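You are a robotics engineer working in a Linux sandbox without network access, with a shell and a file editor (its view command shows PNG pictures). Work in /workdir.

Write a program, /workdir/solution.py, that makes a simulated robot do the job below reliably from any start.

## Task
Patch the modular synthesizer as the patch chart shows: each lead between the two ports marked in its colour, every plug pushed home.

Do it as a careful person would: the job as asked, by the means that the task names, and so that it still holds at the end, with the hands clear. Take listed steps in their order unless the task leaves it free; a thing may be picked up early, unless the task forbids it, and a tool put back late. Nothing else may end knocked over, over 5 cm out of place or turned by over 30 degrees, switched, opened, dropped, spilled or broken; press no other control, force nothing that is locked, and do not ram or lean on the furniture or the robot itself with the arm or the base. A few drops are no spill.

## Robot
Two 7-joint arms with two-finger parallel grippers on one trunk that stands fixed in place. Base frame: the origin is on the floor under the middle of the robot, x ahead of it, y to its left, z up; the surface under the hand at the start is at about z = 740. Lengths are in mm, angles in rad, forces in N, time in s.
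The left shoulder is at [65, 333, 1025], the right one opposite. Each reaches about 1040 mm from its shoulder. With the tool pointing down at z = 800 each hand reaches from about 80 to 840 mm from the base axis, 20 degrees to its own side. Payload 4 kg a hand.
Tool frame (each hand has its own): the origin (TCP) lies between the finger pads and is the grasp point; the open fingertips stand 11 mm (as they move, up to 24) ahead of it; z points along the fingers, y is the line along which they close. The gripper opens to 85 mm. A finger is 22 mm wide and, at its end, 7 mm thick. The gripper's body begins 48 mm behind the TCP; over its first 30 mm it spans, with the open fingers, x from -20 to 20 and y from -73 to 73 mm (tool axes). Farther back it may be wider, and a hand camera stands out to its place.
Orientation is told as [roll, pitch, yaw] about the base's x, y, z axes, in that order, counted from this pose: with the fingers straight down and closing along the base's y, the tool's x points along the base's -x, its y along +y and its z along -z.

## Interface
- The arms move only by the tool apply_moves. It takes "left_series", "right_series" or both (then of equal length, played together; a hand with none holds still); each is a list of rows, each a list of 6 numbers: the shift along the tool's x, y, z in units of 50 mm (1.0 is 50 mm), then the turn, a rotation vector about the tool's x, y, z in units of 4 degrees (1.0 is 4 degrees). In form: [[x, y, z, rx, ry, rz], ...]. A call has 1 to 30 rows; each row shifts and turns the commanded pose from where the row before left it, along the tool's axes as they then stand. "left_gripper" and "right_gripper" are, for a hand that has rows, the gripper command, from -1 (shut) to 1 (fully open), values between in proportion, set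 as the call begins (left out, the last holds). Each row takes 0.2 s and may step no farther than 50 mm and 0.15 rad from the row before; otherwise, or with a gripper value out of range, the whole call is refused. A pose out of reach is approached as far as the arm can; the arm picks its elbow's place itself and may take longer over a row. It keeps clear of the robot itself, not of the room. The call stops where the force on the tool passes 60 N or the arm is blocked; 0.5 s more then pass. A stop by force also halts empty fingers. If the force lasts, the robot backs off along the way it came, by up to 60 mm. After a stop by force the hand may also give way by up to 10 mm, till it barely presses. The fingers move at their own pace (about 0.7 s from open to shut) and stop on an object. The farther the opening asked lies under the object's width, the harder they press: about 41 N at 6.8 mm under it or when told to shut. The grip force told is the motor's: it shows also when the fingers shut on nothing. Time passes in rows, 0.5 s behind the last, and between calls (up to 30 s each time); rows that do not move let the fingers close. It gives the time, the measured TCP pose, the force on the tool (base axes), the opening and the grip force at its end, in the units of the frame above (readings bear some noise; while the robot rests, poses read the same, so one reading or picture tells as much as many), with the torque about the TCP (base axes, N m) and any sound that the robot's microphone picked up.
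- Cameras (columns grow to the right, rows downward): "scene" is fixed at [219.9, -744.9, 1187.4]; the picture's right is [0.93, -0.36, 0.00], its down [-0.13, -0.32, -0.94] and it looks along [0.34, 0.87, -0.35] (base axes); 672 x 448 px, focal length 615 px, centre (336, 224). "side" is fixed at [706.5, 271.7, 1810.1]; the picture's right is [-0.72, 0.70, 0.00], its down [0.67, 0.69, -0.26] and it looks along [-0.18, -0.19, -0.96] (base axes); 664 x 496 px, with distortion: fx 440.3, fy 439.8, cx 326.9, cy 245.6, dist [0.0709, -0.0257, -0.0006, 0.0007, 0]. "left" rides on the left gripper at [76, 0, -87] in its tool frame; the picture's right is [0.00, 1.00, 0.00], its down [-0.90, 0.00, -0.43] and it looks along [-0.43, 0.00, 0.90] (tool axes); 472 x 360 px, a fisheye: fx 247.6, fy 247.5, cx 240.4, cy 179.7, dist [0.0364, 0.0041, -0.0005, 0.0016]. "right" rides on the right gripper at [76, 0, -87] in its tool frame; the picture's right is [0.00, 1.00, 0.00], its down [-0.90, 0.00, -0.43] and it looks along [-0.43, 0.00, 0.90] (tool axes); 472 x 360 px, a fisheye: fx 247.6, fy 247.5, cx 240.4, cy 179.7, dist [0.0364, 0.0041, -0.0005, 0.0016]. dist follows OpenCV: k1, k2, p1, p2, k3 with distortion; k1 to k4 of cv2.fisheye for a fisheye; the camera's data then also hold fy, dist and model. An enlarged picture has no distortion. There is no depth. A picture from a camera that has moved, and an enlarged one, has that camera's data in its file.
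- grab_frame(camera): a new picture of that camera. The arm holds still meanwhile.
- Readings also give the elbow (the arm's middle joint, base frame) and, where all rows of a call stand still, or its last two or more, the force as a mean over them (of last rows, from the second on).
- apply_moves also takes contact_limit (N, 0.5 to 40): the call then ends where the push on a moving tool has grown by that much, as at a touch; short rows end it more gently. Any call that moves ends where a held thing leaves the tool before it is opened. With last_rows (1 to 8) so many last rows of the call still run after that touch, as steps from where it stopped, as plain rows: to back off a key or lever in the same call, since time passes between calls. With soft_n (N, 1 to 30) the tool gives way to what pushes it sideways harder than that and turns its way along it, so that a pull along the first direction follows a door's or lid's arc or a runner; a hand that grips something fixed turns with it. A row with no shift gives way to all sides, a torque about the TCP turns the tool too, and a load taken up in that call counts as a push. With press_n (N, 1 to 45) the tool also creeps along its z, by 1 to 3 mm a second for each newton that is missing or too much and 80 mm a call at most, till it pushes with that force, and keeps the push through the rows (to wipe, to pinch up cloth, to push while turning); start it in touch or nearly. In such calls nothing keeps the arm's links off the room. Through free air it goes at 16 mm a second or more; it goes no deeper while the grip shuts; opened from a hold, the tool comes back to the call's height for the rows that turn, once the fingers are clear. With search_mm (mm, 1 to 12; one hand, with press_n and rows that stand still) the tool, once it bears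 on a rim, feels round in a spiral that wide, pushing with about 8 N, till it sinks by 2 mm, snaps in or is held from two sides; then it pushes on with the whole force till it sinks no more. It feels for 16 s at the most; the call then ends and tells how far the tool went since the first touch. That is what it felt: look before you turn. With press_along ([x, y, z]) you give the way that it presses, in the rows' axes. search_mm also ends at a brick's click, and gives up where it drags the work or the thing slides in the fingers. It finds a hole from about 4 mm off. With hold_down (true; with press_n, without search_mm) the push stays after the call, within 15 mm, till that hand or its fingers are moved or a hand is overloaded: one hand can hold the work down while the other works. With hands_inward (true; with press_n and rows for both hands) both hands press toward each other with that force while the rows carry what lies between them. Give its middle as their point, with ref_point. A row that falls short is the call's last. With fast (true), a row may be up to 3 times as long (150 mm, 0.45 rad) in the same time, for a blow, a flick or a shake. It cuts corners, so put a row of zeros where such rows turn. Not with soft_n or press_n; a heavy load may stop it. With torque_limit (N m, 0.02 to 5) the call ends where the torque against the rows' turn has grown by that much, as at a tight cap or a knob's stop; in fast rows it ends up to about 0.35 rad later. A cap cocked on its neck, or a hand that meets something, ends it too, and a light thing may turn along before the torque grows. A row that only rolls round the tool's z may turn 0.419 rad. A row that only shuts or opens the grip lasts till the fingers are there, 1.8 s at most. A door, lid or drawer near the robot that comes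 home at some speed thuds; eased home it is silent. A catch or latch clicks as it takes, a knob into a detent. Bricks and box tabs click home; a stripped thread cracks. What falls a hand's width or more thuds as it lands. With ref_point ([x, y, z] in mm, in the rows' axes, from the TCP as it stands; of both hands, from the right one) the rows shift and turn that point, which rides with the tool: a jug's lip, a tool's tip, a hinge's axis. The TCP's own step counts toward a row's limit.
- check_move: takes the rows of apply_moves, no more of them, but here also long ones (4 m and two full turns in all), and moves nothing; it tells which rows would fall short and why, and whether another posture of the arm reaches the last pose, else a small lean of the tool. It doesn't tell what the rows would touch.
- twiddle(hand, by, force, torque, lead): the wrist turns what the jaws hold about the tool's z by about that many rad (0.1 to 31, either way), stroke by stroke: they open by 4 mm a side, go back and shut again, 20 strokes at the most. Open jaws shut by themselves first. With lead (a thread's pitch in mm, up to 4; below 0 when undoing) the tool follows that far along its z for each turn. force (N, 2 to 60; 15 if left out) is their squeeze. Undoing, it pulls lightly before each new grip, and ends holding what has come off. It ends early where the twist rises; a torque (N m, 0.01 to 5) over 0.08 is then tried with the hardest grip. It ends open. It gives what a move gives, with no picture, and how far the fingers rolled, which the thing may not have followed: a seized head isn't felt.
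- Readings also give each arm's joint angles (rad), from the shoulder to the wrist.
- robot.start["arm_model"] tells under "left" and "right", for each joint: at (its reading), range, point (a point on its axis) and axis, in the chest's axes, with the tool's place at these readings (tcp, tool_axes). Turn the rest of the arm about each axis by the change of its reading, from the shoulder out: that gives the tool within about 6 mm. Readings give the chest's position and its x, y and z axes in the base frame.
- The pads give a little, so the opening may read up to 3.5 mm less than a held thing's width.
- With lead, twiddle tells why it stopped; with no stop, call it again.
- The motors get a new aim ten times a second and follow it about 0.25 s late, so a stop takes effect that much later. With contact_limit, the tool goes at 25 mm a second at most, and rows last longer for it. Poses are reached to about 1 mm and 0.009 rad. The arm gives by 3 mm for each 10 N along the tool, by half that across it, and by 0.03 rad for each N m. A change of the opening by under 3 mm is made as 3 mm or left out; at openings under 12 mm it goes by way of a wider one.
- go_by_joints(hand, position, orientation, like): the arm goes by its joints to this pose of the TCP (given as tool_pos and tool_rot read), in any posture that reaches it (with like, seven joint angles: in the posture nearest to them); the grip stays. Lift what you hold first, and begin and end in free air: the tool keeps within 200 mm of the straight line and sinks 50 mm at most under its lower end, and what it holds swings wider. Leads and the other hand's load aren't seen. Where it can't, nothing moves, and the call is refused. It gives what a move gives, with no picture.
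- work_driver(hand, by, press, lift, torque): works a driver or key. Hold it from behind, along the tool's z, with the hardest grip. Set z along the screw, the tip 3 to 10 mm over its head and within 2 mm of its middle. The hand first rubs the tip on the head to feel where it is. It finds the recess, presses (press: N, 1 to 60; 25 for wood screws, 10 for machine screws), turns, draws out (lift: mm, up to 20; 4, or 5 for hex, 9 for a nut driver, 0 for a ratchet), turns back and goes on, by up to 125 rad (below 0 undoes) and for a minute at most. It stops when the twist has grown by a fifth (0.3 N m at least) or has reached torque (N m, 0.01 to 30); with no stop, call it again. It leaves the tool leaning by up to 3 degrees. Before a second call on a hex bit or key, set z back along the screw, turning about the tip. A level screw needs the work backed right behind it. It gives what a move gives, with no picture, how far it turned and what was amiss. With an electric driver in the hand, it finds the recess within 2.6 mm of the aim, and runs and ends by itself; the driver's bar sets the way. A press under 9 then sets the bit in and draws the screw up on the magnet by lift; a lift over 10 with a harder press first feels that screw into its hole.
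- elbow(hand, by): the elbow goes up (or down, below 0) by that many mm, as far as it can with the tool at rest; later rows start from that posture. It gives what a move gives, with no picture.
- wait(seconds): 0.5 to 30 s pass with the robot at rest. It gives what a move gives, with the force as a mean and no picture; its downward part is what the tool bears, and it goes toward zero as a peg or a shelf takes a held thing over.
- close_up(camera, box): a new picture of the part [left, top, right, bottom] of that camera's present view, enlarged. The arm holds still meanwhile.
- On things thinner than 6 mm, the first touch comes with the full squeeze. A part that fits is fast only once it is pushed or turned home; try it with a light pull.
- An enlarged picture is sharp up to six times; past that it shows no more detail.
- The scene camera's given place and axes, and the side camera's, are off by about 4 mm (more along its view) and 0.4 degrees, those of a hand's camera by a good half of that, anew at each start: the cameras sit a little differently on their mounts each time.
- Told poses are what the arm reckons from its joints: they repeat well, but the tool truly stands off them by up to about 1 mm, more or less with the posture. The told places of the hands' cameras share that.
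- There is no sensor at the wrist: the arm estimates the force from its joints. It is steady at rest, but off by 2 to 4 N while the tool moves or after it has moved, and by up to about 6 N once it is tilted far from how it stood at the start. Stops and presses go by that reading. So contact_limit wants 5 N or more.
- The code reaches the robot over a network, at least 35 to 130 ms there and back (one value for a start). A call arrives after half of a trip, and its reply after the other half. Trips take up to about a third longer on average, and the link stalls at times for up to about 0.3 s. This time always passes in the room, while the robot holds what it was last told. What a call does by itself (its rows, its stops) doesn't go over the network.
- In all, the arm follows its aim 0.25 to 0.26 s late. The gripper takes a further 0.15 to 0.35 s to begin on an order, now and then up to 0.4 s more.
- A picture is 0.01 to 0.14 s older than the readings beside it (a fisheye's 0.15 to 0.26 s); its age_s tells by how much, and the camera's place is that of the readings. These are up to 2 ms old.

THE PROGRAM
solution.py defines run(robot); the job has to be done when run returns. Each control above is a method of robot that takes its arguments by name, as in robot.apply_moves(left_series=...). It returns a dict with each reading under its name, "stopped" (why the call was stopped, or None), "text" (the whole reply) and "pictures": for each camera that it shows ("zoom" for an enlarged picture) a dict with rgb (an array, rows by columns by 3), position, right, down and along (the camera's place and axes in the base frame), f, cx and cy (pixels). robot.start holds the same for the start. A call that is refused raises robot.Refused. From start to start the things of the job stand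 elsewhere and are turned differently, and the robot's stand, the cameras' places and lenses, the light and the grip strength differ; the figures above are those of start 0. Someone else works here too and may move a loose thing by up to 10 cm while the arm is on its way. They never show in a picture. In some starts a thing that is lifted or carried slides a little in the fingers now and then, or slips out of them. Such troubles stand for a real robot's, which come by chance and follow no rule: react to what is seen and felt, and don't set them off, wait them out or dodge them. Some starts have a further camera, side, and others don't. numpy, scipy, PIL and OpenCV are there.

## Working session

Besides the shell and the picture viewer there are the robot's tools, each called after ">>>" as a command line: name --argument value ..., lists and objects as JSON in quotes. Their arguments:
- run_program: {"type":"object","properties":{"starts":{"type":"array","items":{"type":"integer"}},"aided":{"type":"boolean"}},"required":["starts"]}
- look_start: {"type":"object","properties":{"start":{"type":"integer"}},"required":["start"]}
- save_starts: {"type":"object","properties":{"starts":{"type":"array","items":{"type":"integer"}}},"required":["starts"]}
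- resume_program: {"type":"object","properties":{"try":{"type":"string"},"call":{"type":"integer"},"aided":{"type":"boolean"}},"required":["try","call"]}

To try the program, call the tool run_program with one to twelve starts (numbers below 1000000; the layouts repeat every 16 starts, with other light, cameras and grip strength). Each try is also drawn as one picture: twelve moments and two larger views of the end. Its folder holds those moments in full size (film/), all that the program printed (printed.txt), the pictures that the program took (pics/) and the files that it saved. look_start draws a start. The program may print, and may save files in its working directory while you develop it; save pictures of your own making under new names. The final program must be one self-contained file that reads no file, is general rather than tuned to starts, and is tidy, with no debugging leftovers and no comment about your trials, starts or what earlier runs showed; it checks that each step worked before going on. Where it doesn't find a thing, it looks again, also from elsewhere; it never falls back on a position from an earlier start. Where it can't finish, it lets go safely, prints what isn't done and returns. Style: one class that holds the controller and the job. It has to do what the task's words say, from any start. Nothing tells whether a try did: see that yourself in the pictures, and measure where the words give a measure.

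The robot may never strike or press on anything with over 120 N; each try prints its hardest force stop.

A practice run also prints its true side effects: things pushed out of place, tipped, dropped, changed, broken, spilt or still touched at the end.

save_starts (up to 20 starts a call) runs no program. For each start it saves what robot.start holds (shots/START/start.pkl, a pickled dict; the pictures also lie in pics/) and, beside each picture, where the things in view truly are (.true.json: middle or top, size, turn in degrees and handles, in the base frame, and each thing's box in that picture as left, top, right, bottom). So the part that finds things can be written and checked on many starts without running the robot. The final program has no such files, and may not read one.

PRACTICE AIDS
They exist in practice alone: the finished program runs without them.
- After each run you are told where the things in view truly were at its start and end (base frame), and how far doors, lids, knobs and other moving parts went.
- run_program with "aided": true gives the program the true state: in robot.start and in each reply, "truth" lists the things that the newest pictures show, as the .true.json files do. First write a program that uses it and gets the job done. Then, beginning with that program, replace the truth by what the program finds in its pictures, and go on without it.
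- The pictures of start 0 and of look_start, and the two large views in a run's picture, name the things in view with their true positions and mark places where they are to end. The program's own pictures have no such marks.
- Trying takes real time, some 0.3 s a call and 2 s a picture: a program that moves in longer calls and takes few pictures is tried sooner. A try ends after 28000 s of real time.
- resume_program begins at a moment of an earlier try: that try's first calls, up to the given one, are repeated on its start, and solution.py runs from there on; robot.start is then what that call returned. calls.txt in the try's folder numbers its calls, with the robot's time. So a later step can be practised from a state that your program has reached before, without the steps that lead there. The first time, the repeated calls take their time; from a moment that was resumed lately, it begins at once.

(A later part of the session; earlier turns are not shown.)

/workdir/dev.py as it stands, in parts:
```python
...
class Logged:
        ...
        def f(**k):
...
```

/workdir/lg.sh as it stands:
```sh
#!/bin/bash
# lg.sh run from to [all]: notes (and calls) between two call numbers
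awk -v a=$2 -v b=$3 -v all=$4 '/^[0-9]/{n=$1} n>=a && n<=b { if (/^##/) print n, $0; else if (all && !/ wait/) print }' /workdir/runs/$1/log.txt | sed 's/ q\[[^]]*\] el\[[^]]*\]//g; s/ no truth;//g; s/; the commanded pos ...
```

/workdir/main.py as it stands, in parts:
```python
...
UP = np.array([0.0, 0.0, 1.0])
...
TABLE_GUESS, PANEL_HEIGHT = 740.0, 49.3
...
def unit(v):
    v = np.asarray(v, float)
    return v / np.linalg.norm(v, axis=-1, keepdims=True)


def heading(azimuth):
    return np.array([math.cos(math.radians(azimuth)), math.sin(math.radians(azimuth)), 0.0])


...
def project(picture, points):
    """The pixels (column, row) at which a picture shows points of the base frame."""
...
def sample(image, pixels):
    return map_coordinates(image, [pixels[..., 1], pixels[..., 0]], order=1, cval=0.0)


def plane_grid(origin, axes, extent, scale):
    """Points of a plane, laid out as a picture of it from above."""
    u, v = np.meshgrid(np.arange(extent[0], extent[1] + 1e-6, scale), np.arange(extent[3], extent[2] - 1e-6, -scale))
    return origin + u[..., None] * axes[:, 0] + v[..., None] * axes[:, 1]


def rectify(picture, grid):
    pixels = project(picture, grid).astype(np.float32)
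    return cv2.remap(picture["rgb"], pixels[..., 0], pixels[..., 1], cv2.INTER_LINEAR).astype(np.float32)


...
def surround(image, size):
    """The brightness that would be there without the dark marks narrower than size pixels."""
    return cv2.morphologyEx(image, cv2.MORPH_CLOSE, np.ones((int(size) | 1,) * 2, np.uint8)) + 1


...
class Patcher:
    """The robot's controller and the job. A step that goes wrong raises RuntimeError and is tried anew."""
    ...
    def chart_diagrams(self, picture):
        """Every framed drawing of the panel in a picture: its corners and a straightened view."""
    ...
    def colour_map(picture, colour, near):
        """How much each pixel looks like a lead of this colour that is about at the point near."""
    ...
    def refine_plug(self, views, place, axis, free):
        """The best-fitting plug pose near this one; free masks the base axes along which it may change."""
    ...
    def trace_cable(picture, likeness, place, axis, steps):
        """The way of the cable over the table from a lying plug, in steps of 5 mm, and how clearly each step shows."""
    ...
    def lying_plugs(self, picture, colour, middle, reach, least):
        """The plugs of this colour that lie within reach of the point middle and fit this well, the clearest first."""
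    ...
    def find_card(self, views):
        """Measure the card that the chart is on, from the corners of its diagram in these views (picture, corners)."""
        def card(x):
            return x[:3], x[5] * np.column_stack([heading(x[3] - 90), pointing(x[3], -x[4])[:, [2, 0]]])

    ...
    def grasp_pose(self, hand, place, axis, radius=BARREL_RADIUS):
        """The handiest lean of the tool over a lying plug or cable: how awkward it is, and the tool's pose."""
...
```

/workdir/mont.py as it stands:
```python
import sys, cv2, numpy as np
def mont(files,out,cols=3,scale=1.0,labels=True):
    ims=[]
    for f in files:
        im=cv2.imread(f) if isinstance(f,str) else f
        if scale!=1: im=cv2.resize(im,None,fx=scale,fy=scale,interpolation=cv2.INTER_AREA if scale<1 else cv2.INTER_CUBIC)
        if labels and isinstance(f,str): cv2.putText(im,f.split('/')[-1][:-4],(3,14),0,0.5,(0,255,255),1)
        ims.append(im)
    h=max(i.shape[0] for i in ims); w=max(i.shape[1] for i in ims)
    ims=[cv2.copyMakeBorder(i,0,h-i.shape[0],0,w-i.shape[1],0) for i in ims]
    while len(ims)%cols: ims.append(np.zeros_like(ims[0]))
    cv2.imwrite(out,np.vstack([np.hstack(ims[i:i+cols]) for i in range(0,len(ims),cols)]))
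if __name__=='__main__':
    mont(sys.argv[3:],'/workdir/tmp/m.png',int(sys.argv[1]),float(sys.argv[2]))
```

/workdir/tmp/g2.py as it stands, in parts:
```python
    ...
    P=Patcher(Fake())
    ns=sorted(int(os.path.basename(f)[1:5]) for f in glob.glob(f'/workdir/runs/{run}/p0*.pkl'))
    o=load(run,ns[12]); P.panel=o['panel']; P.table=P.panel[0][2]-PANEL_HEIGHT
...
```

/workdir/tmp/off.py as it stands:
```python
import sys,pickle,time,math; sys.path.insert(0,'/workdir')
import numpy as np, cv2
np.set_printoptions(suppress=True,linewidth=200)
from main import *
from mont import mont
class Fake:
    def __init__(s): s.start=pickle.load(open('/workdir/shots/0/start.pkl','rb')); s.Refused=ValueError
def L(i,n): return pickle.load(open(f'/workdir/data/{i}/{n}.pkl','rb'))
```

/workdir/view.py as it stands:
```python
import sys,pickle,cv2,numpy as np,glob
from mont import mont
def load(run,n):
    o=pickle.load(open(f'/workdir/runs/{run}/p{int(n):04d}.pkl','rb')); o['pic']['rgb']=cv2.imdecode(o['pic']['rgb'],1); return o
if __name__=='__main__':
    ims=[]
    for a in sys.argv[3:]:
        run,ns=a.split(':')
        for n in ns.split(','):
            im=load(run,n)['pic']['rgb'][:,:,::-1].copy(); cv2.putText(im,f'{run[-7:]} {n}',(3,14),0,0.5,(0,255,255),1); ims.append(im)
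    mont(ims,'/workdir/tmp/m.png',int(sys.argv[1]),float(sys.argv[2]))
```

View /workdir/tmp/m.png

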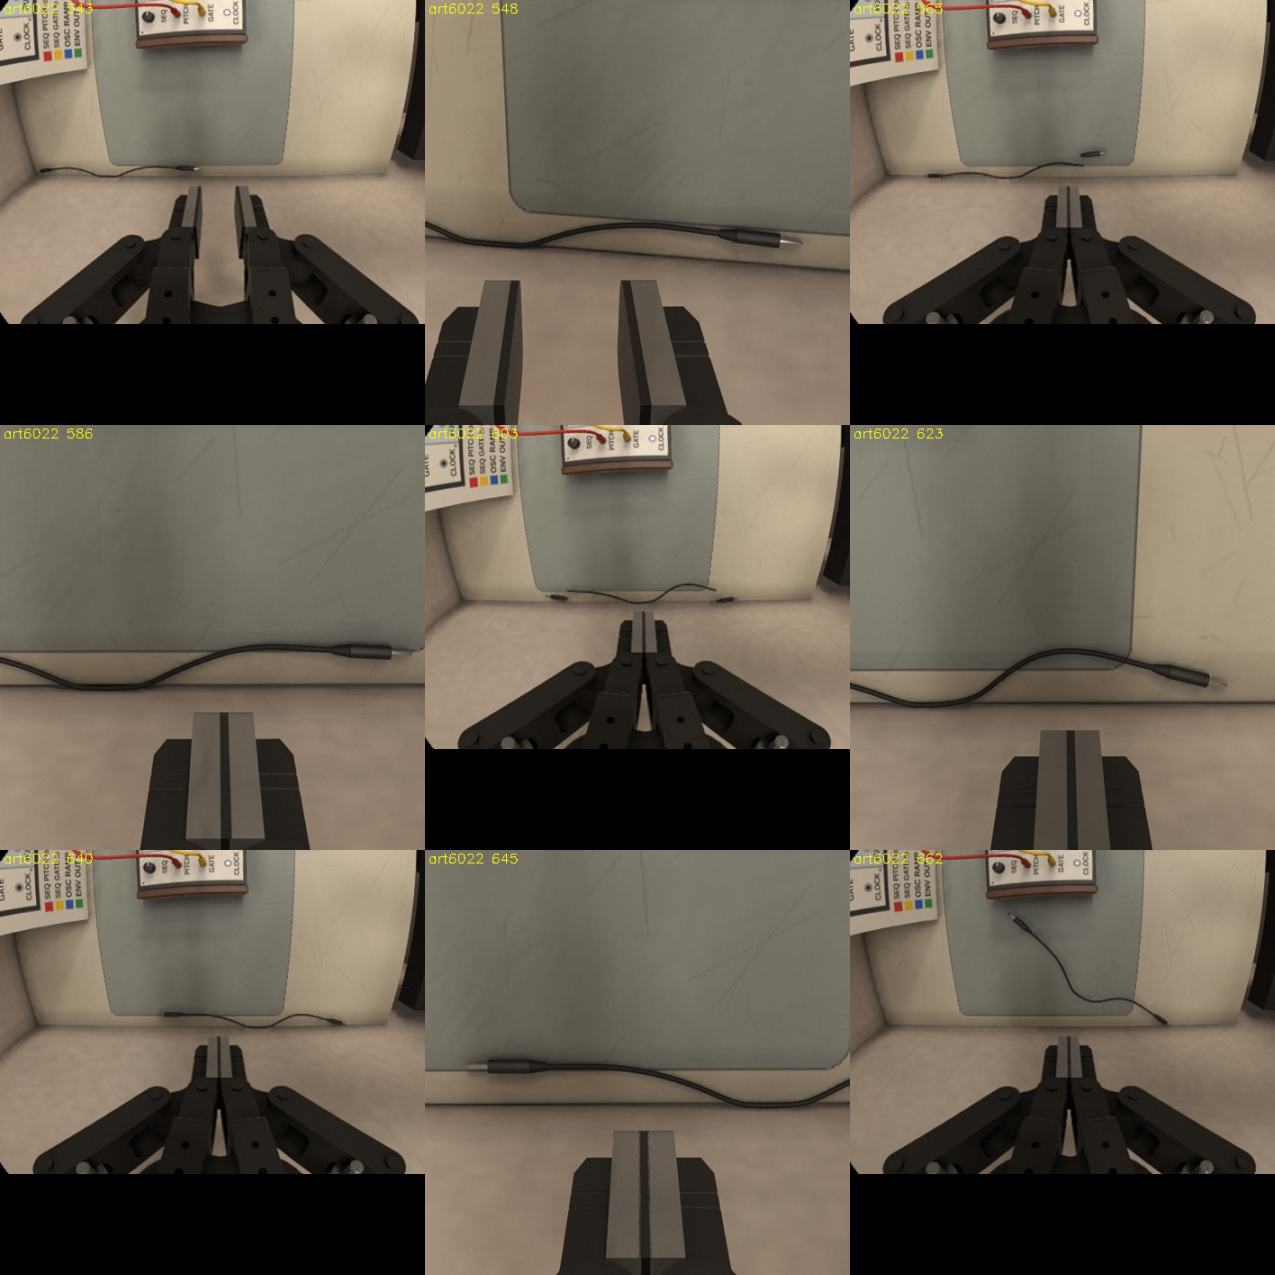

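```bash
cd /workdir && cat mkres.py; ./lg.sh 039_start6022 544 565 all | cut -c1-130; sed -n '545,548p' runs/039_start6022/calls.txt | cut -c1-200
```

```text
"""usage: mkres.py run call "['black']" ["extra python, P is the controller"]: solution.py that goes on from that call."""
import sys,re,pickle,base64,zlib,glob,numpy as np
sys.path.insert(0,'/workdir/tmp')
from off import *
from view import load
run,call,todo=sys.argv[1],int(sys.argv[2]),eval(sys.argv[3]); extra=sys.argv[4] if len(sys.argv)>4 else ''
log=open(f'runs/{run}/log.txt').read(); ns=sorted(int(f[-8:-4]) for f in glob.glob(f'runs/{run}/p0*.pkl'))
P=Patcher(Fake()); first=[n for n in ns if load(run,n)['panel']][0]; P.panel=load(run,first)['panel']; P.table=P.panel[0][2]-PANEL_HEIGHT
views=[(pic,q) for n in ns if n<26 for pic in [load(run,n)['pic']] if pic.get('model')!='fisheye' for q,v in P.chart_diagrams(pic) if P.chart_marks(v)]
P.find_card(views)
chart=eval(re.search(r'## order \[.*?\] (\{.*\})',log)[1])
shift={h:np.array(v.split(),float).tolist() for h,v in re.findall(r'## calib (\w+) True \[(.*?)\]',log)}
panel=load(run,[n for n in ns if n<=call][-1])['panel']
st=dict(panel=[a.tolist() for a in panel],card=[a.tolist() for a in P.card],table=float(P.table),wall=float(re.search(r'## wall ([\d.]+)',log)[1]),chart=chart,shift=shift,
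        map=base64.b64encode(zlib.compress((np.load(f'runs/{run}/map.npy')*500).astype(np.uint8).tobytes())).decode(),shape=np.load(f'runs/{run}/map.npy').shape)
open('solution.py','w').write(open('main.py').read()+open('dev.py').read()+f'''
ST={st!r}
def run(robot):
    import base64, zlib
    robot.start['pictures'] = {{h: robot.grab_frame(camera=h)['pictures'][h] for h in SIDE}}
    P = Dev(Logged(robot)); t = _time.time(); todo = {todo!r}
    P.panel = tuple(map(np.array, ST['panel'])); P.card = tuple(map(np.array, ST['card'])); P.table = ST['table']; P.wall = ST['wall']; P.chart = ST['chart']
    P.camera_shift = {{h: np.array(v) for h, v in ST['shift'].items()}}
    P.panel_map = np.frombuffer(zlib.decompress(base64.b64decode(ST['map'])), np.uint8).reshape(ST['shape']).astype(np.float32) / 500
    P.seated = {{j: c for c, p in P.chart.items() if c not in todo for j in p}}
    try:
{chr(10).join("        "+l for l in (extra or "for c in todo: P.patch(c, P.chart[c])").split(chr(10)))}
    except Exception: traceback.print_exc(file=P.robot.log); traceback.print_exc()
    print('seated', len(P.seated), 'sim', P.state['time_s'], 'real', round(_time.time() - t))
''')
544 close_up 'left'
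544 lying black 60 0.61 [697.4 476.4 745.4]
545 t1014 go_by |l n0 [ 697.5  372.7 1029.6] w19.7 F[ 1. -2.  2.] 
546 close_up 'left'
546 lying black 100 0.63 [681.8 477.6 745.4]
546 grasp c153.6 NO behind 0.0 [681.8 477.6] lean[-16. -19.]
547 t1020 go_by |l n0 [ 749.9  367.3 1020.4] w19.7 F[ 1. -0. -1.] 
548 close_up 'left'
549 t1025 go_by |l n0 [ 751.2  372.5 1030.4] w19.7 F[-2. -3. -2.] 
550 t1027 apply |l n7 [751.6 427.8 850.8] w0.0 F[0. 0. 0.] 
551 t1029 apply |l n7 [751.2 457.4 790.6] w0.0 F[-0. -1.  2.] 
552 t1034 apply |l n23 [751.7 481.6 790.5] w0.0 F[-1. -2. -1.] stopped in row 20 (left hand): the force on the tool changed by as 
553 t1035 apply |l n7 [751.6 481.6 790.4] w0.0 F[-0. -3. -0.] stopped in row 5 (left hand): the force on the tool changed by as mu
554 t1036 apply |l n2 [751.2 480.  790. ] w0.0 F[0. 0. 0.] 
555 t1037 apply |l n4 [751.3 479.9 773.6] w0.0 F[ 1. -1. -0.] 
556 t1040 apply |l n17 [750.9 479.4 762.5] w0.0 F[-1.  2.  2.] stopped in row 11 (left hand): the force on the tool changed by as 
557 t1042 apply |l n9 [750.8 479.3 762.5] w0.0 F[-0.  2.  2.] stopped in row 5 (left hand): the force on the tool changed by as mu
558 t1042 apply |l n2 [750.9 479.4 763.5] w0.0 F[-0.  1.  1.] 
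558 touch -2.0
559 t1046 apply |l n14 [751.3 419.6 764. ] w0.0 F[-0.  0. -1.] 
560 t1049 apply |l n13 [751.4 363.9 764.6] w0.0 F[1. 1. 3.] 
560 TROUBLE the black lead lay out of the fingers' reach
560 STEP black {-, -}
561 t1051 apply |l n6 [750.9 357.9 849.6] w0.0 F[ 0. -1. -1.] 
562 t1054 apply |l n11 [ 751.   372.2 1030.9] w0.0 F[ 0. -1. -0.] 
563 t1059 go_by |l n0 [ 449.5  317.  1070.4] w0.0 F[ 0. -1. -1.] 
564 t1061 go_by |l n0 [ 628.8  367.4 1019.8] w0.0 F[ 0. -2. -0.] 
565 grab_frame 'left'}
565 wall 497.25615313581943 393.0 card [917.   78.5 883.2]
565 lying black 290 0.58 [907.8 494.8 745.4]
545 1014.2 s go_by_joints
546 1014.3 s close_up
547 1019.7 s go_by_joints
548 1019.7 s close_up
```

```bash
cd /workdir && python3 mkres.py 039_start6022 548 "['black']" "hand='left'; x=751.0
start, inward = np.array([x, P.wall - 40, P.table + 50]), heading(-90)
upright = P.within_reach(hand, start + 100 * inward, pointing(180, 90))
axes = turn([1, 0, 0], 35) @ upright
P.swing(hand, *P.overhead(hand, start, upright))
P.look(hand)
P.move(hand, start + 30 * inward + 60 * UP, axes, opening=0)
P.move(hand, start, axes, step=15)
P.feel(hand, -inward, 35)
P.move(hand, P.pose(hand)[0] + 2 * inward, axes)
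P.touch_down(hand, 1.5)
P.look(hand)
for k in range(2):
    P.move(hand, P.pose(hand)[0] + 30 * inward, axes, step=6); P.look(hand)
for k in range(2):
    P.move(hand, P.pose(hand)[0] + 28 * inward, turn([1, 0, 0], 22-12*k) @ upright, step=6); P.look(hand)
P.move(hand, P.pose(hand)[0] + 60 * UP, upright); P.look(hand)
P.move(hand, P.pose(hand)[0] + 140 * UP, upright); P.look(hand)
P.call('wait',seconds=10); P.look(hand)"
```

```text
(no output)
```

>>> resume_program --try "039_start6022" --call 548

```text
start 6022: the program ran to its end; ended at 1066 s after 28 calls; force stops 0; side effects: none; picture: runs/040_start6022/film.png
truly, at the start (base frame, mm): red lead middle [518.0, 298.0, 742.0]; red plug middle [501.0, 204.0, 744.0], turned 38.0 degrees; red plug middle [541.0, 205.0, 744.0], turned 146.0 degrees; yellow lead middle [555.0, -198.0, 742.0]; yellow plug middle [561.0, -102.0, 744.0], turned 142.0 degrees; yellow plug middle [600.0, -113.0, 744.0], turned 16.0 degrees; blue lead middle [646.0, 425.0, 742.0]; blue plug middle [614.0, 334.0, 744.0], turned 29.0 degrees; blue plug middle [654.0, 329.0, 744.0], turned 137.0 degrees; green lead middle [527.0, -108.0, 742.0]; green plug middle [520.0, -12.0, 744.0], turned 154.0 degrees; green plug middle [560.0, -17.0, 744.0], turned 27.0 degrees; orange lead middle [755.0, 304.0, 742.0]; orange plug middle [776.0, 226.0, 744.0], turned 25.0 degrees; orange plug middle [816.0, 229.0, 744.0], turned 159.0 degrees; purple lead middle [814.0, -223.0, 742.0]
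truly, at the end (base frame, mm): red lead middle [716.0, 203.0, 876.0]; red plug middle [681.0, 224.0, 801.0], turned -154.0 degrees; red plug middle [682.0, 176.0, 801.0], turned 166.0 degrees; yellow lead middle [688.0, 181.0, 884.0]; yellow plug middle [648.0, 224.0, 801.0], turned -18.0 degrees; yellow plug middle [683.0, 128.0, 801.0], turned 42.0 degrees; blue lead middle [690.0, 135.0, 883.0]; blue plug middle [649.0, 176.0, 800.0], turned -141.0 degrees; blue plug middle [684.0, 80.0, 801.0], turned 170.0 degrees; green lead middle [684.0, 80.0, 876.0]; green plug middle [652.0, 32.0, 800.0], turned -21.0 degrees; green plug middle [650.0, 128.0, 801.0], turned 6.0 degrees; orange lead middle [633.0, 73.0, 848.0]; orange plug middle [685.0, 32.0, 801.0], turned -103.0 degrees; orange plug middle [618.0, 79.0, 801.0], turned -148.0 degrees; purple lead middle [693.0, 40.0, 833.0]
seated 12 sim 1065.4 real 37
```

```bash
cd /workdir && cat > tmp/top.py <<'EOF'
"""top.py run [cols]: every picture of a run laid on the table, from above"""
from off import *
from view import load
import glob
run=sys.argv[1]; ims=[]
ns=[int(a) for a in sys.argv[3].split(',')] if len(sys.argv)>3 else sorted(int(f[-8:-4]) for f in glob.glob(f'/workdir/runs/{run}/p0*.pkl'))
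for n in ns:
    o=load(run,n); pic=o['pic']
    im=rectify(pic,plane_grid(np.array([0,0,744.]),np.eye(3),(330,1080,200,560),1.8)).astype(np.uint8)[:,:,::-1].copy()
    cv2.putText(im,f'{n}',(3,14),0,0.5,(0,255,255),1)
    for x in range(400,1080,100): cv2.line(im,(int((x-330)/1.8),195),(int((x-330)/1.8),200),(0,255,255),1)
    ims.append(im)
mont(ims,'/workdir/tmp/m.png',int(sys.argv[2]),1.0)
EOF
cd tmp && python3 top.py 040_start6022 3
```

```text
(no output)
```

View /workdir/tmp/m.png

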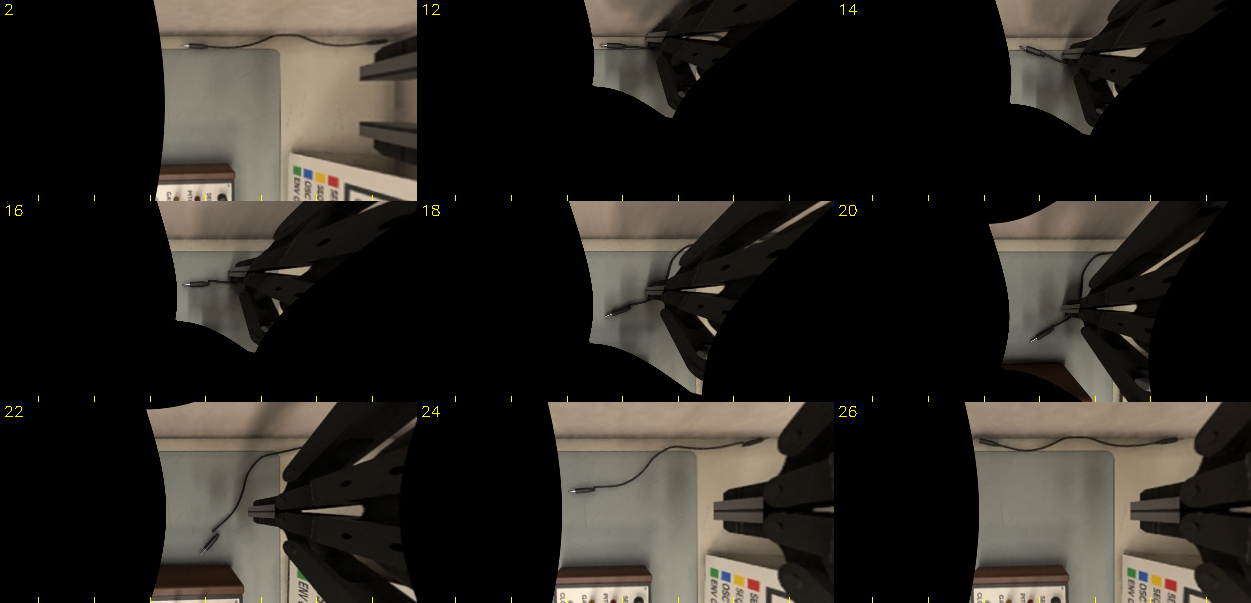

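```bash
cd /workdir && ./lg.sh 039_start6012 523 640 all | grep "close_up\|grab\|lying\|grasp" | cut -c1-90 | paste -sd' ' | cut -c1-1500; python3 view.py 4 0.7 039_start6012:527,532,589,590,593,595,572,615
```

```text
523 close_up 'left' 526 grab_frame 'left'} 526 lying black 290 0.62 [797.1 495.6 744.5] 0.60 [475.9 532.7 744.5] 527 close_up 'left' 527 lying black 60 0.76 [796.3 495.9 744.5] 528 close_up 'left' 528 lying black 60 0.82 [473.4 533.5 744.5] 530 close_up 'left' 530 lying black 100 0.52 [483.4 531.7 744.5] 530 grasp c172.7 NO behind 0.0 [483.4 531.7] lean[-23. -18.] 532 close_up 'left' 549 grab_frame 'left'} 549 lying black 290 0.52 [441.6 534.2 744.5] 550 close_up 'left' 553 grab_frame 'right'} 553 lying black 290 0.51 [ 635.8 -293.1  744.5] 0.47 [ 557.9 -292.6  744.5] 554 close_up 'right' 555 close_up 'right' 558 grab_frame 'left'} 561 grab_frame 'right'} 561 lying black 290 0.48 [ 432.5 -278.9  744.5] 0.47 [ 353.8 -278.7  744.5] 562 close_up 'right' 563 close_up 'right' 566 grab_frame 'left'} 566 lying black 290 0.51 [746.3 541.  744.5] 0.45 [577.8 542.3 744.5] 567 close_up 'left' 567 lying black 60 0.61 [767.3 544.1 744.5] 568 close_up 'left' 568 lying black 60 0.68 [550.6 541.5 744.5] 0.61 [565.5 542.5 744.5] 570 close_up 'left' 570 lying black 100 0.56 [451.2 532.9 744.5] 0.54 [577.9 542.5 744.5] 570 grasp c150.4 NO behind 100.0 [670.2 521.3] lean[-23. -14.] 572 close_up 'left' 589 grab_frame 'left'} 589 lying black 290 0.69 [760.6 399.6 744.5] 0.63 [469.5 516.9 744.5] 590 close_up 'left' 590 lying black 60 0.77 [759.5 399.8 744.5] 591 close_up 'left' 591 lying black 60 0.81 [467.2 517.6 744.5] 593 close_up 'left' 593 lying black 100 0.58 [761.  399.3 744.5] 593 grasp c1.
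```

View /workdir/tmp/m.png

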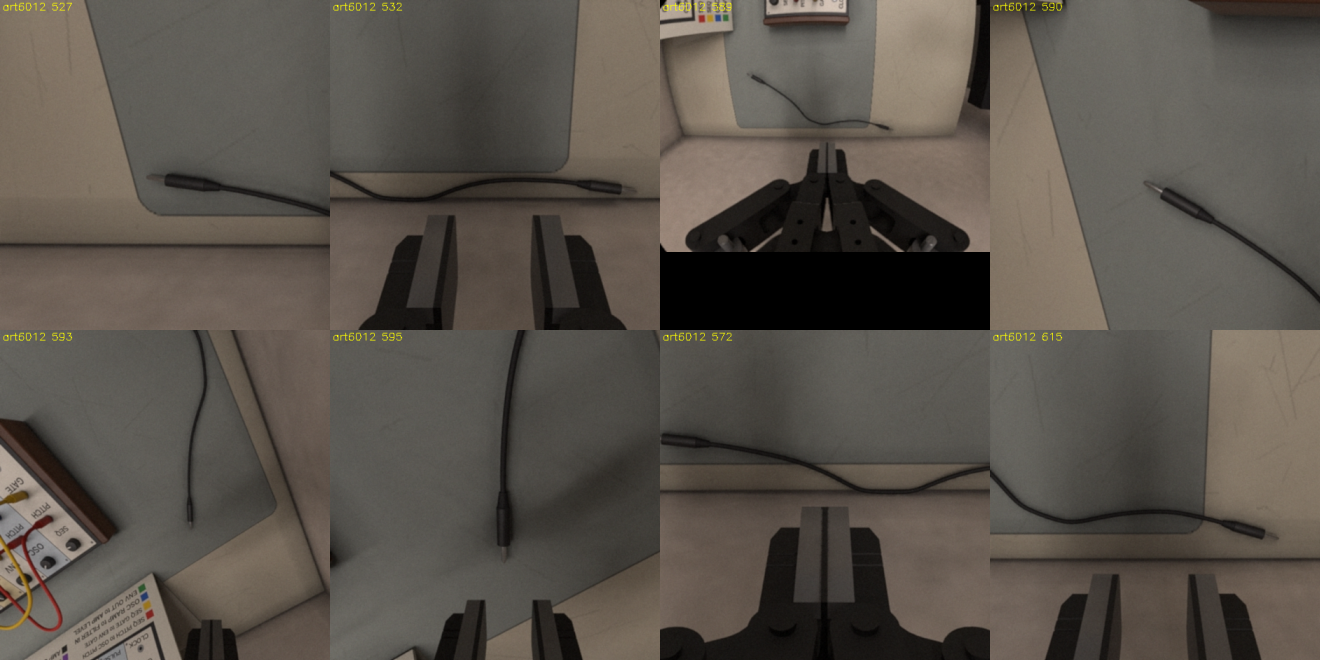

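```bash
cd /workdir/tmp && cat > k1.py <<'EOF'
from off import *
from view import load
ims=[]
P=Patcher(Fake())
for run,n,pl,az in (('039_start6012',595,[760,399.5],-35),('039_start6012',593,[760,399.5],-35),('039_start6012',530,[473,533],175),('039_start6022',584,[560,472],180)):
    pic=load(run,n)['pic']; pl=np.r_[pl,744.5]
    m=P.colour_map(pic,'black',pl); s,p,a=P.refine_plug([(pic,m)],pl,heading(az),np.array([1,1,0]))
    barrel=[p+t*a+q*np.cross(a,UP) for t in (-8,-4,0,4,8) for q in (-3,3)]
    print(n,round(s,2),p.round(),sample(m,project(pic,barrel)).mean().round(2),P.trace_cable(pic,m,p,a,7)[1].mean().round(2))
    g=plane_grid(p,np.column_stack([a,np.cross(UP,a),UP]),(-50,35,-20,20),0.25); px=project(pic,g)
    v=pic['hsv'][2]; ppm=pic['f']/np.linalg.norm(pl-pic['position']); r=v/surround(v,24*ppm)
    print((sample(r,project(pic,p+np.outer(np.arange(-10,11,1.),np.cross(a,UP))))*100).round().astype(int), sample(v,project(pic,p[None])))
    ims+=[np.clip(rectify(pic,g)*1.8,0,255).astype(np.uint8)[:,:,::-1], cv2.cvtColor((sample(m,px)*255).astype(np.uint8),cv2.COLOR_GRAY2BGR)]
mont(ims,'/workdir/tmp/m.png',4,1.0)
EOF
python3 k1.py
```

```text
595 0.52 [761. 400. 744.] 0.98 0.99
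[76 70 67 59 46 33 30 28 29 34 41 58 60 47 39 71 79 81 83 86 87] [27.497208]
593 0.58 [761. 399. 744.] 0.98 0.95
[89 84 79 72 66 58 44 33 33 42 53 60 57 51 54 68 83 90 92 94 96] [41.86713]
530 0.52 [473. 532. 744.] 0.99 0.98
[96 93 89 85 81 74 57 40 40 49 52 48 38 29 30 40 51 57 60 62 58] [36.17912]
584 0.48 [561. 472. 744.] 0.94 0.93
[91 87 82 74 68 59 40 30 35 41 40 35 29 30 46 62 68 73 79 85 90] [30.585096]
```

View /workdir/tmp/m.png

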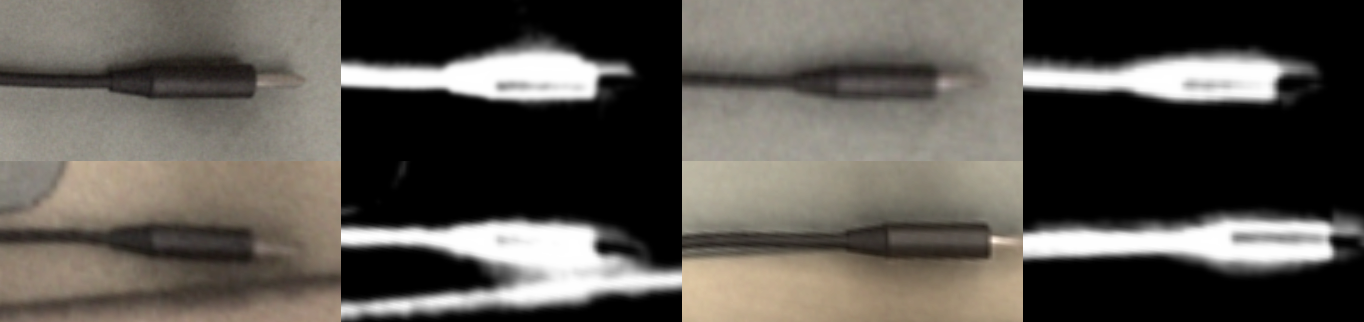

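```bash
cd /workdir/tmp && cat > k2.py <<'EOF'
from off import *
from view import load
import glob,re,os
def job(run):
    P=Patcher(Fake()); out=[]; L=open(f'/workdir/runs/{run}/log.txt').read().split('\n')
    P.card=(np.array([2000,0,900.]),np.eye(3)[:,[1,2,0]]); P.wall=900
    n=0
    for i,l in enumerate(L):
        m=re.match(r'(\d+) ',l)
        if m: n=int(m[1])
        if l.startswith('## lying black 290'):
            for s,v in re.findall(r'([\d.]+) \[(.*?)\]',l):
                pl=np.array(v.split(),float)
                for k in range(n+1,n+18):
                    if not os.path.exists(f'/workdir/runs/{run}/p{k:04d}.pkl'): break
                    o=load(run,k); pic=o['pic']; px=project(pic,pl); c=np.array(pic['rgb'].shape[1::-1])/2
                    if np.linalg.norm(px-c)<25:
                        P.panel=o['panel']; P.table=P.panel[0][2]-PANEL_HEIGHT
                        r=P.lying_plugs(pic,'black',pl,60,0.3)
                        out.append((run,k,float(s),pl[:2].round().tolist(),[(round(float(a),2),b[:2].round().tolist()) for a,b,_ in r])); break
    return out
if __name__=='__main__':
    from multiprocessing import Pool
    runs=[os.path.basename(d) for d in sorted(glob.glob('/workdir/runs/03[3-9]*')) if os.path.exists(d+'/log.txt')]
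    R=sum(Pool(4).map(job,runs),[]); pickle.dump(R,open('k2.pkl','wb'))
    print(len(R), 'none:',sum(not r[4] for r in R), 'good:',sum(bool(r[4]) and r[4][0][0]>=0.7 for r in R))
    for r in R:
        if r[4] and r[4][0][0]<0.7: print(r)
    print([ (r[0][-4:],r[1],r[3]) for r in R if not r[4] and r[3][1]>-250])
EOF
timeout 550 python3 k2.py; grep -h "lying black 20\b" /workdir/runs/03[3-9]*/log.txt | awk '{print $5}' | sort | paste -sd' '; grep -h "lying black 100" /workdir/runs/03[3-9]*/log.txt | awk '{print $5}' | sort | paste -sd' '
```

```text
69 none: 56 good: 5
('034_start3008', 1000, 0.45, [499.0, 194.0], [(0.49, [544.0, 236.0])])
('034_start3008', 1027, 0.56, [681.0, -28.0], [(0.34, [655.0, -28.0])])
('034_start3008', 1086, 0.56, [682.0, -29.0], [(0.34, [655.0, -28.0])])
('034_start3008', 1116, 0.54, [680.0, -28.0], [(0.34, [655.0, -28.0])])
('034_start3008', 1163, 0.57, [680.0, -27.0], [(0.32, [655.0, -26.0])])
('034_start3008', 1194, 0.56, [679.0, -27.0], [(0.34, [655.0, -27.0])])
('037_start4015', 626, 0.69, [598.0, 430.0], [(0.61, [596.0, 431.0])])
('039_start6022', 566, 0.58, [908.0, 495.0], [(0.5, [919.0, 497.0]), (0.43, [892.0, 495.0])])
[('3008', 828, [435.0, 283.0]), ('3008', 995, [681.0, -27.0]), ('3008', 1004, [444.0, 157.0]), ('3008', 1005, [366.0, 156.0]), ('3008', 1035, [443.0, 157.0]), ('3008', 1036, [364.0, 156.0]), ('3008', 1058, [681.0, -27.0]), ('3008', 1094, [444.0, 157.0]), ('3008', 1095, [365.0, 155.0]), ('3008', 1123, [443.0, 156.0]), ('3008', 1124, [364.0, 154.0]), ('3008', 1171, [443.0, 158.0]), ('3008', 1172, [364.0, 156.0]), ('3008', 1222, [679.0, -27.0]), ('3008', 1251, [680.0, -27.0]), ('3008', 1279, [679.0, -25.0]), ('3008', 1287, [444.0, 156.0]), ('3008', 1288, [365.0, 154.0])]
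0.55 0.57 0.61 0.61 0.63 0.63 0.63 0.65 0.66 0.66 0.67 0.69 0.70 0.71 0.71 0.72 0.72 0.74 0.74 0.74 0.75 0.75 0.76 0.76 0.76 0.77 0.77 0.77 0.78 0.78 0.78 0.78 0.78 0.78 0.78 0.79 0.79 0.81 0.81 0.82 0.83 0.83 0.85 0.87
0.52 0.54 0.55 0.56 0.58 0.58 0.60 0.61 0.63 0.65 0.65 0.65 0.66 0.66 0.67 0.68 0.68 0.69 0.70 0.70 0.70 0.70 0.70 0.71 0.71 0.72 0.73 0.73 0.73 0.74 0.75 0.75 0.75 0.75 0.75 0.76 0.76 0.76 0.76 0.76 0.76 0.76 0.76 0.77 0.77 0.78 0.79 0.80 0.80 0.80 0.81 0.81 0.81 0.81 0.83 0.83 0.83 0.84 0.85
```

```bash
cd /workdir/tmp && cat > g3.py <<'EOF'
from off import *
import main
from view import load
run='039_start6004'
P=Patcher(Fake()); 
o=load(run,618); P.panel=o['panel']; P.table=P.panel[0][2]-PANEL_HEIGHT; P.wall=497
P.seated={j:'x' for j in [(5,0),(5,1),(4,0),(4,2)]}
views=[(pic,q) for n in (16,19) for pic in [load(run,n)['pic']] for q,v in P.chart_diagrams(pic)]
P.find_card(views); pic=o['pic']; m=P.colour_map(pic,'green',np.array([700,-100,745.]))
for shift in (0,25):
  P.card=(P.card[0]+[shift,shift*0.6,0],P.card[1])
  for pl,az in (([686,-82,745.],-165),([822,-164,745.],-45)):
    s,p,a=P.refine_plug([(pic,m)],np.array(pl),heading(az),np.array([1,1,0])); way,sc=P.trace_cable(pic,m,p,a,32)
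    c,(t,ax)=P.grasp_pose('right',p,a); print(shift,round(s,2),p.round(),'plug',round(c),np.degrees(ax[2,:2]).round())
    for k in (3,5,7,10,14,18,22,26):
        place=way[k-1:k+2].mean(0)-2.7*UP; c,(t,ax)=P.grasp_pose('right',place,unit(way[k-3]-way[k+3]),1.8); print('   ',k,place[:2].round(),round(c),np.degrees(ax[2,:2]).round(),sc[k-2:k+3].min().round(2))
EOF
python3 g3.py
```

```text
0 0.84 [686. -82. 745.] plug 57 [  0. -16.]
    3 [730. -74.] 72 [ 0. -4.] 0.92
    5 [740. -74.] 79 [ 0. -8.] 0.92
    7 [750. -72.] 80 [ 8. -4.] 0.92
    10 [765. -71.] 62 [ 8. -0.] 0.7
    14 [784. -67.] 38 [16. -0.] 0.7
    18 [802. -58.] 68 [23.  0.] 0.97
    22 [809. -41.] 122 [23.  9.] 0.79
    26 [800. -25.] 86 [-16.   8.] 0.96
0 0.86 [ 824. -160.  745.] plug 102 [-23.  18.]
    3 [ 799. -123.] 76 [-16.   6.] 0.97
    5 [ 793. -115.] 77 [-16.   6.] 0.98
    7 [ 788. -107.] 71 [-8.  8.] 0.98
    10 [781. -93.] 46 [0. 8.] 0.98
    14 [773. -75.] 36 [8. 8.] 0.59
    18 [769. -56.] 77 [23.  4.] 0.91
    22 [771. -37.] 92 [16. -2.] 0.99
    26 [785. -24.] 37 [16.  2.] 0.96
25 0.84 [686. -82. 745.] plug 57 [  8. -19.]
    3 [730. -74.] 72 [ 0. -4.] 0.92
    5 [740. -74.] 79 [ 0. -8.] 0.92
    7 [750. -73.] 80 [ 8. -4.] 0.92
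    10 [765. -72.] 62 [ 8. -6.] 0.67
    14 [784. -67.] 35 [16. -6.] 0.67
    18 [802. -58.] 31 [16.  4.] 0.97
    22 [809. -41.] 73 [23.  9.] 0.79
    26 [800. -25.] 83 [-16.   8.] 0.97
25 0.86 [ 824. -160.  745.] plug 61 [ 8. 18.]
    3 [ 799. -123.] 30 [-16.   6.] 0.96
    5 [ 793. -115.] 20 [-8.  8.] 0.98
    7 [ 788. -107.] 18 [-8.  8.] 0.98
    10 [781. -93.] 17 [ 8. 10.] 0.99
    14 [774. -75.] 14 [16.  8.] 0.62
    18 [769. -56.] 78 [23.  4.] 0.95
    22 [771. -37.] 93 [16. -2.] 0.98
    26 [785. -24.] 28 [16. -4.] 0.99
```

```bash
cd /workdir && python3 - <<'EOF'
import cv2,glob,numpy as np
from mont import mont
a=cv2.imread('runs/039_start6004/film/11_1451s.png')[0:200,380:600]
b=cv2.imread('runs/039_start6004/film/00_0s.png')[0:200,190:410]
c=cv2.imread('runs/039_start6004/film/02_110s.png')[100:300,240:460]
mont([np.clip(i*1.8,0,255).astype(np.uint8) for i in (a,b,c)],'/workdir/tmp/m.png',3,2.0)
EOF
```

```text
(no output)
```

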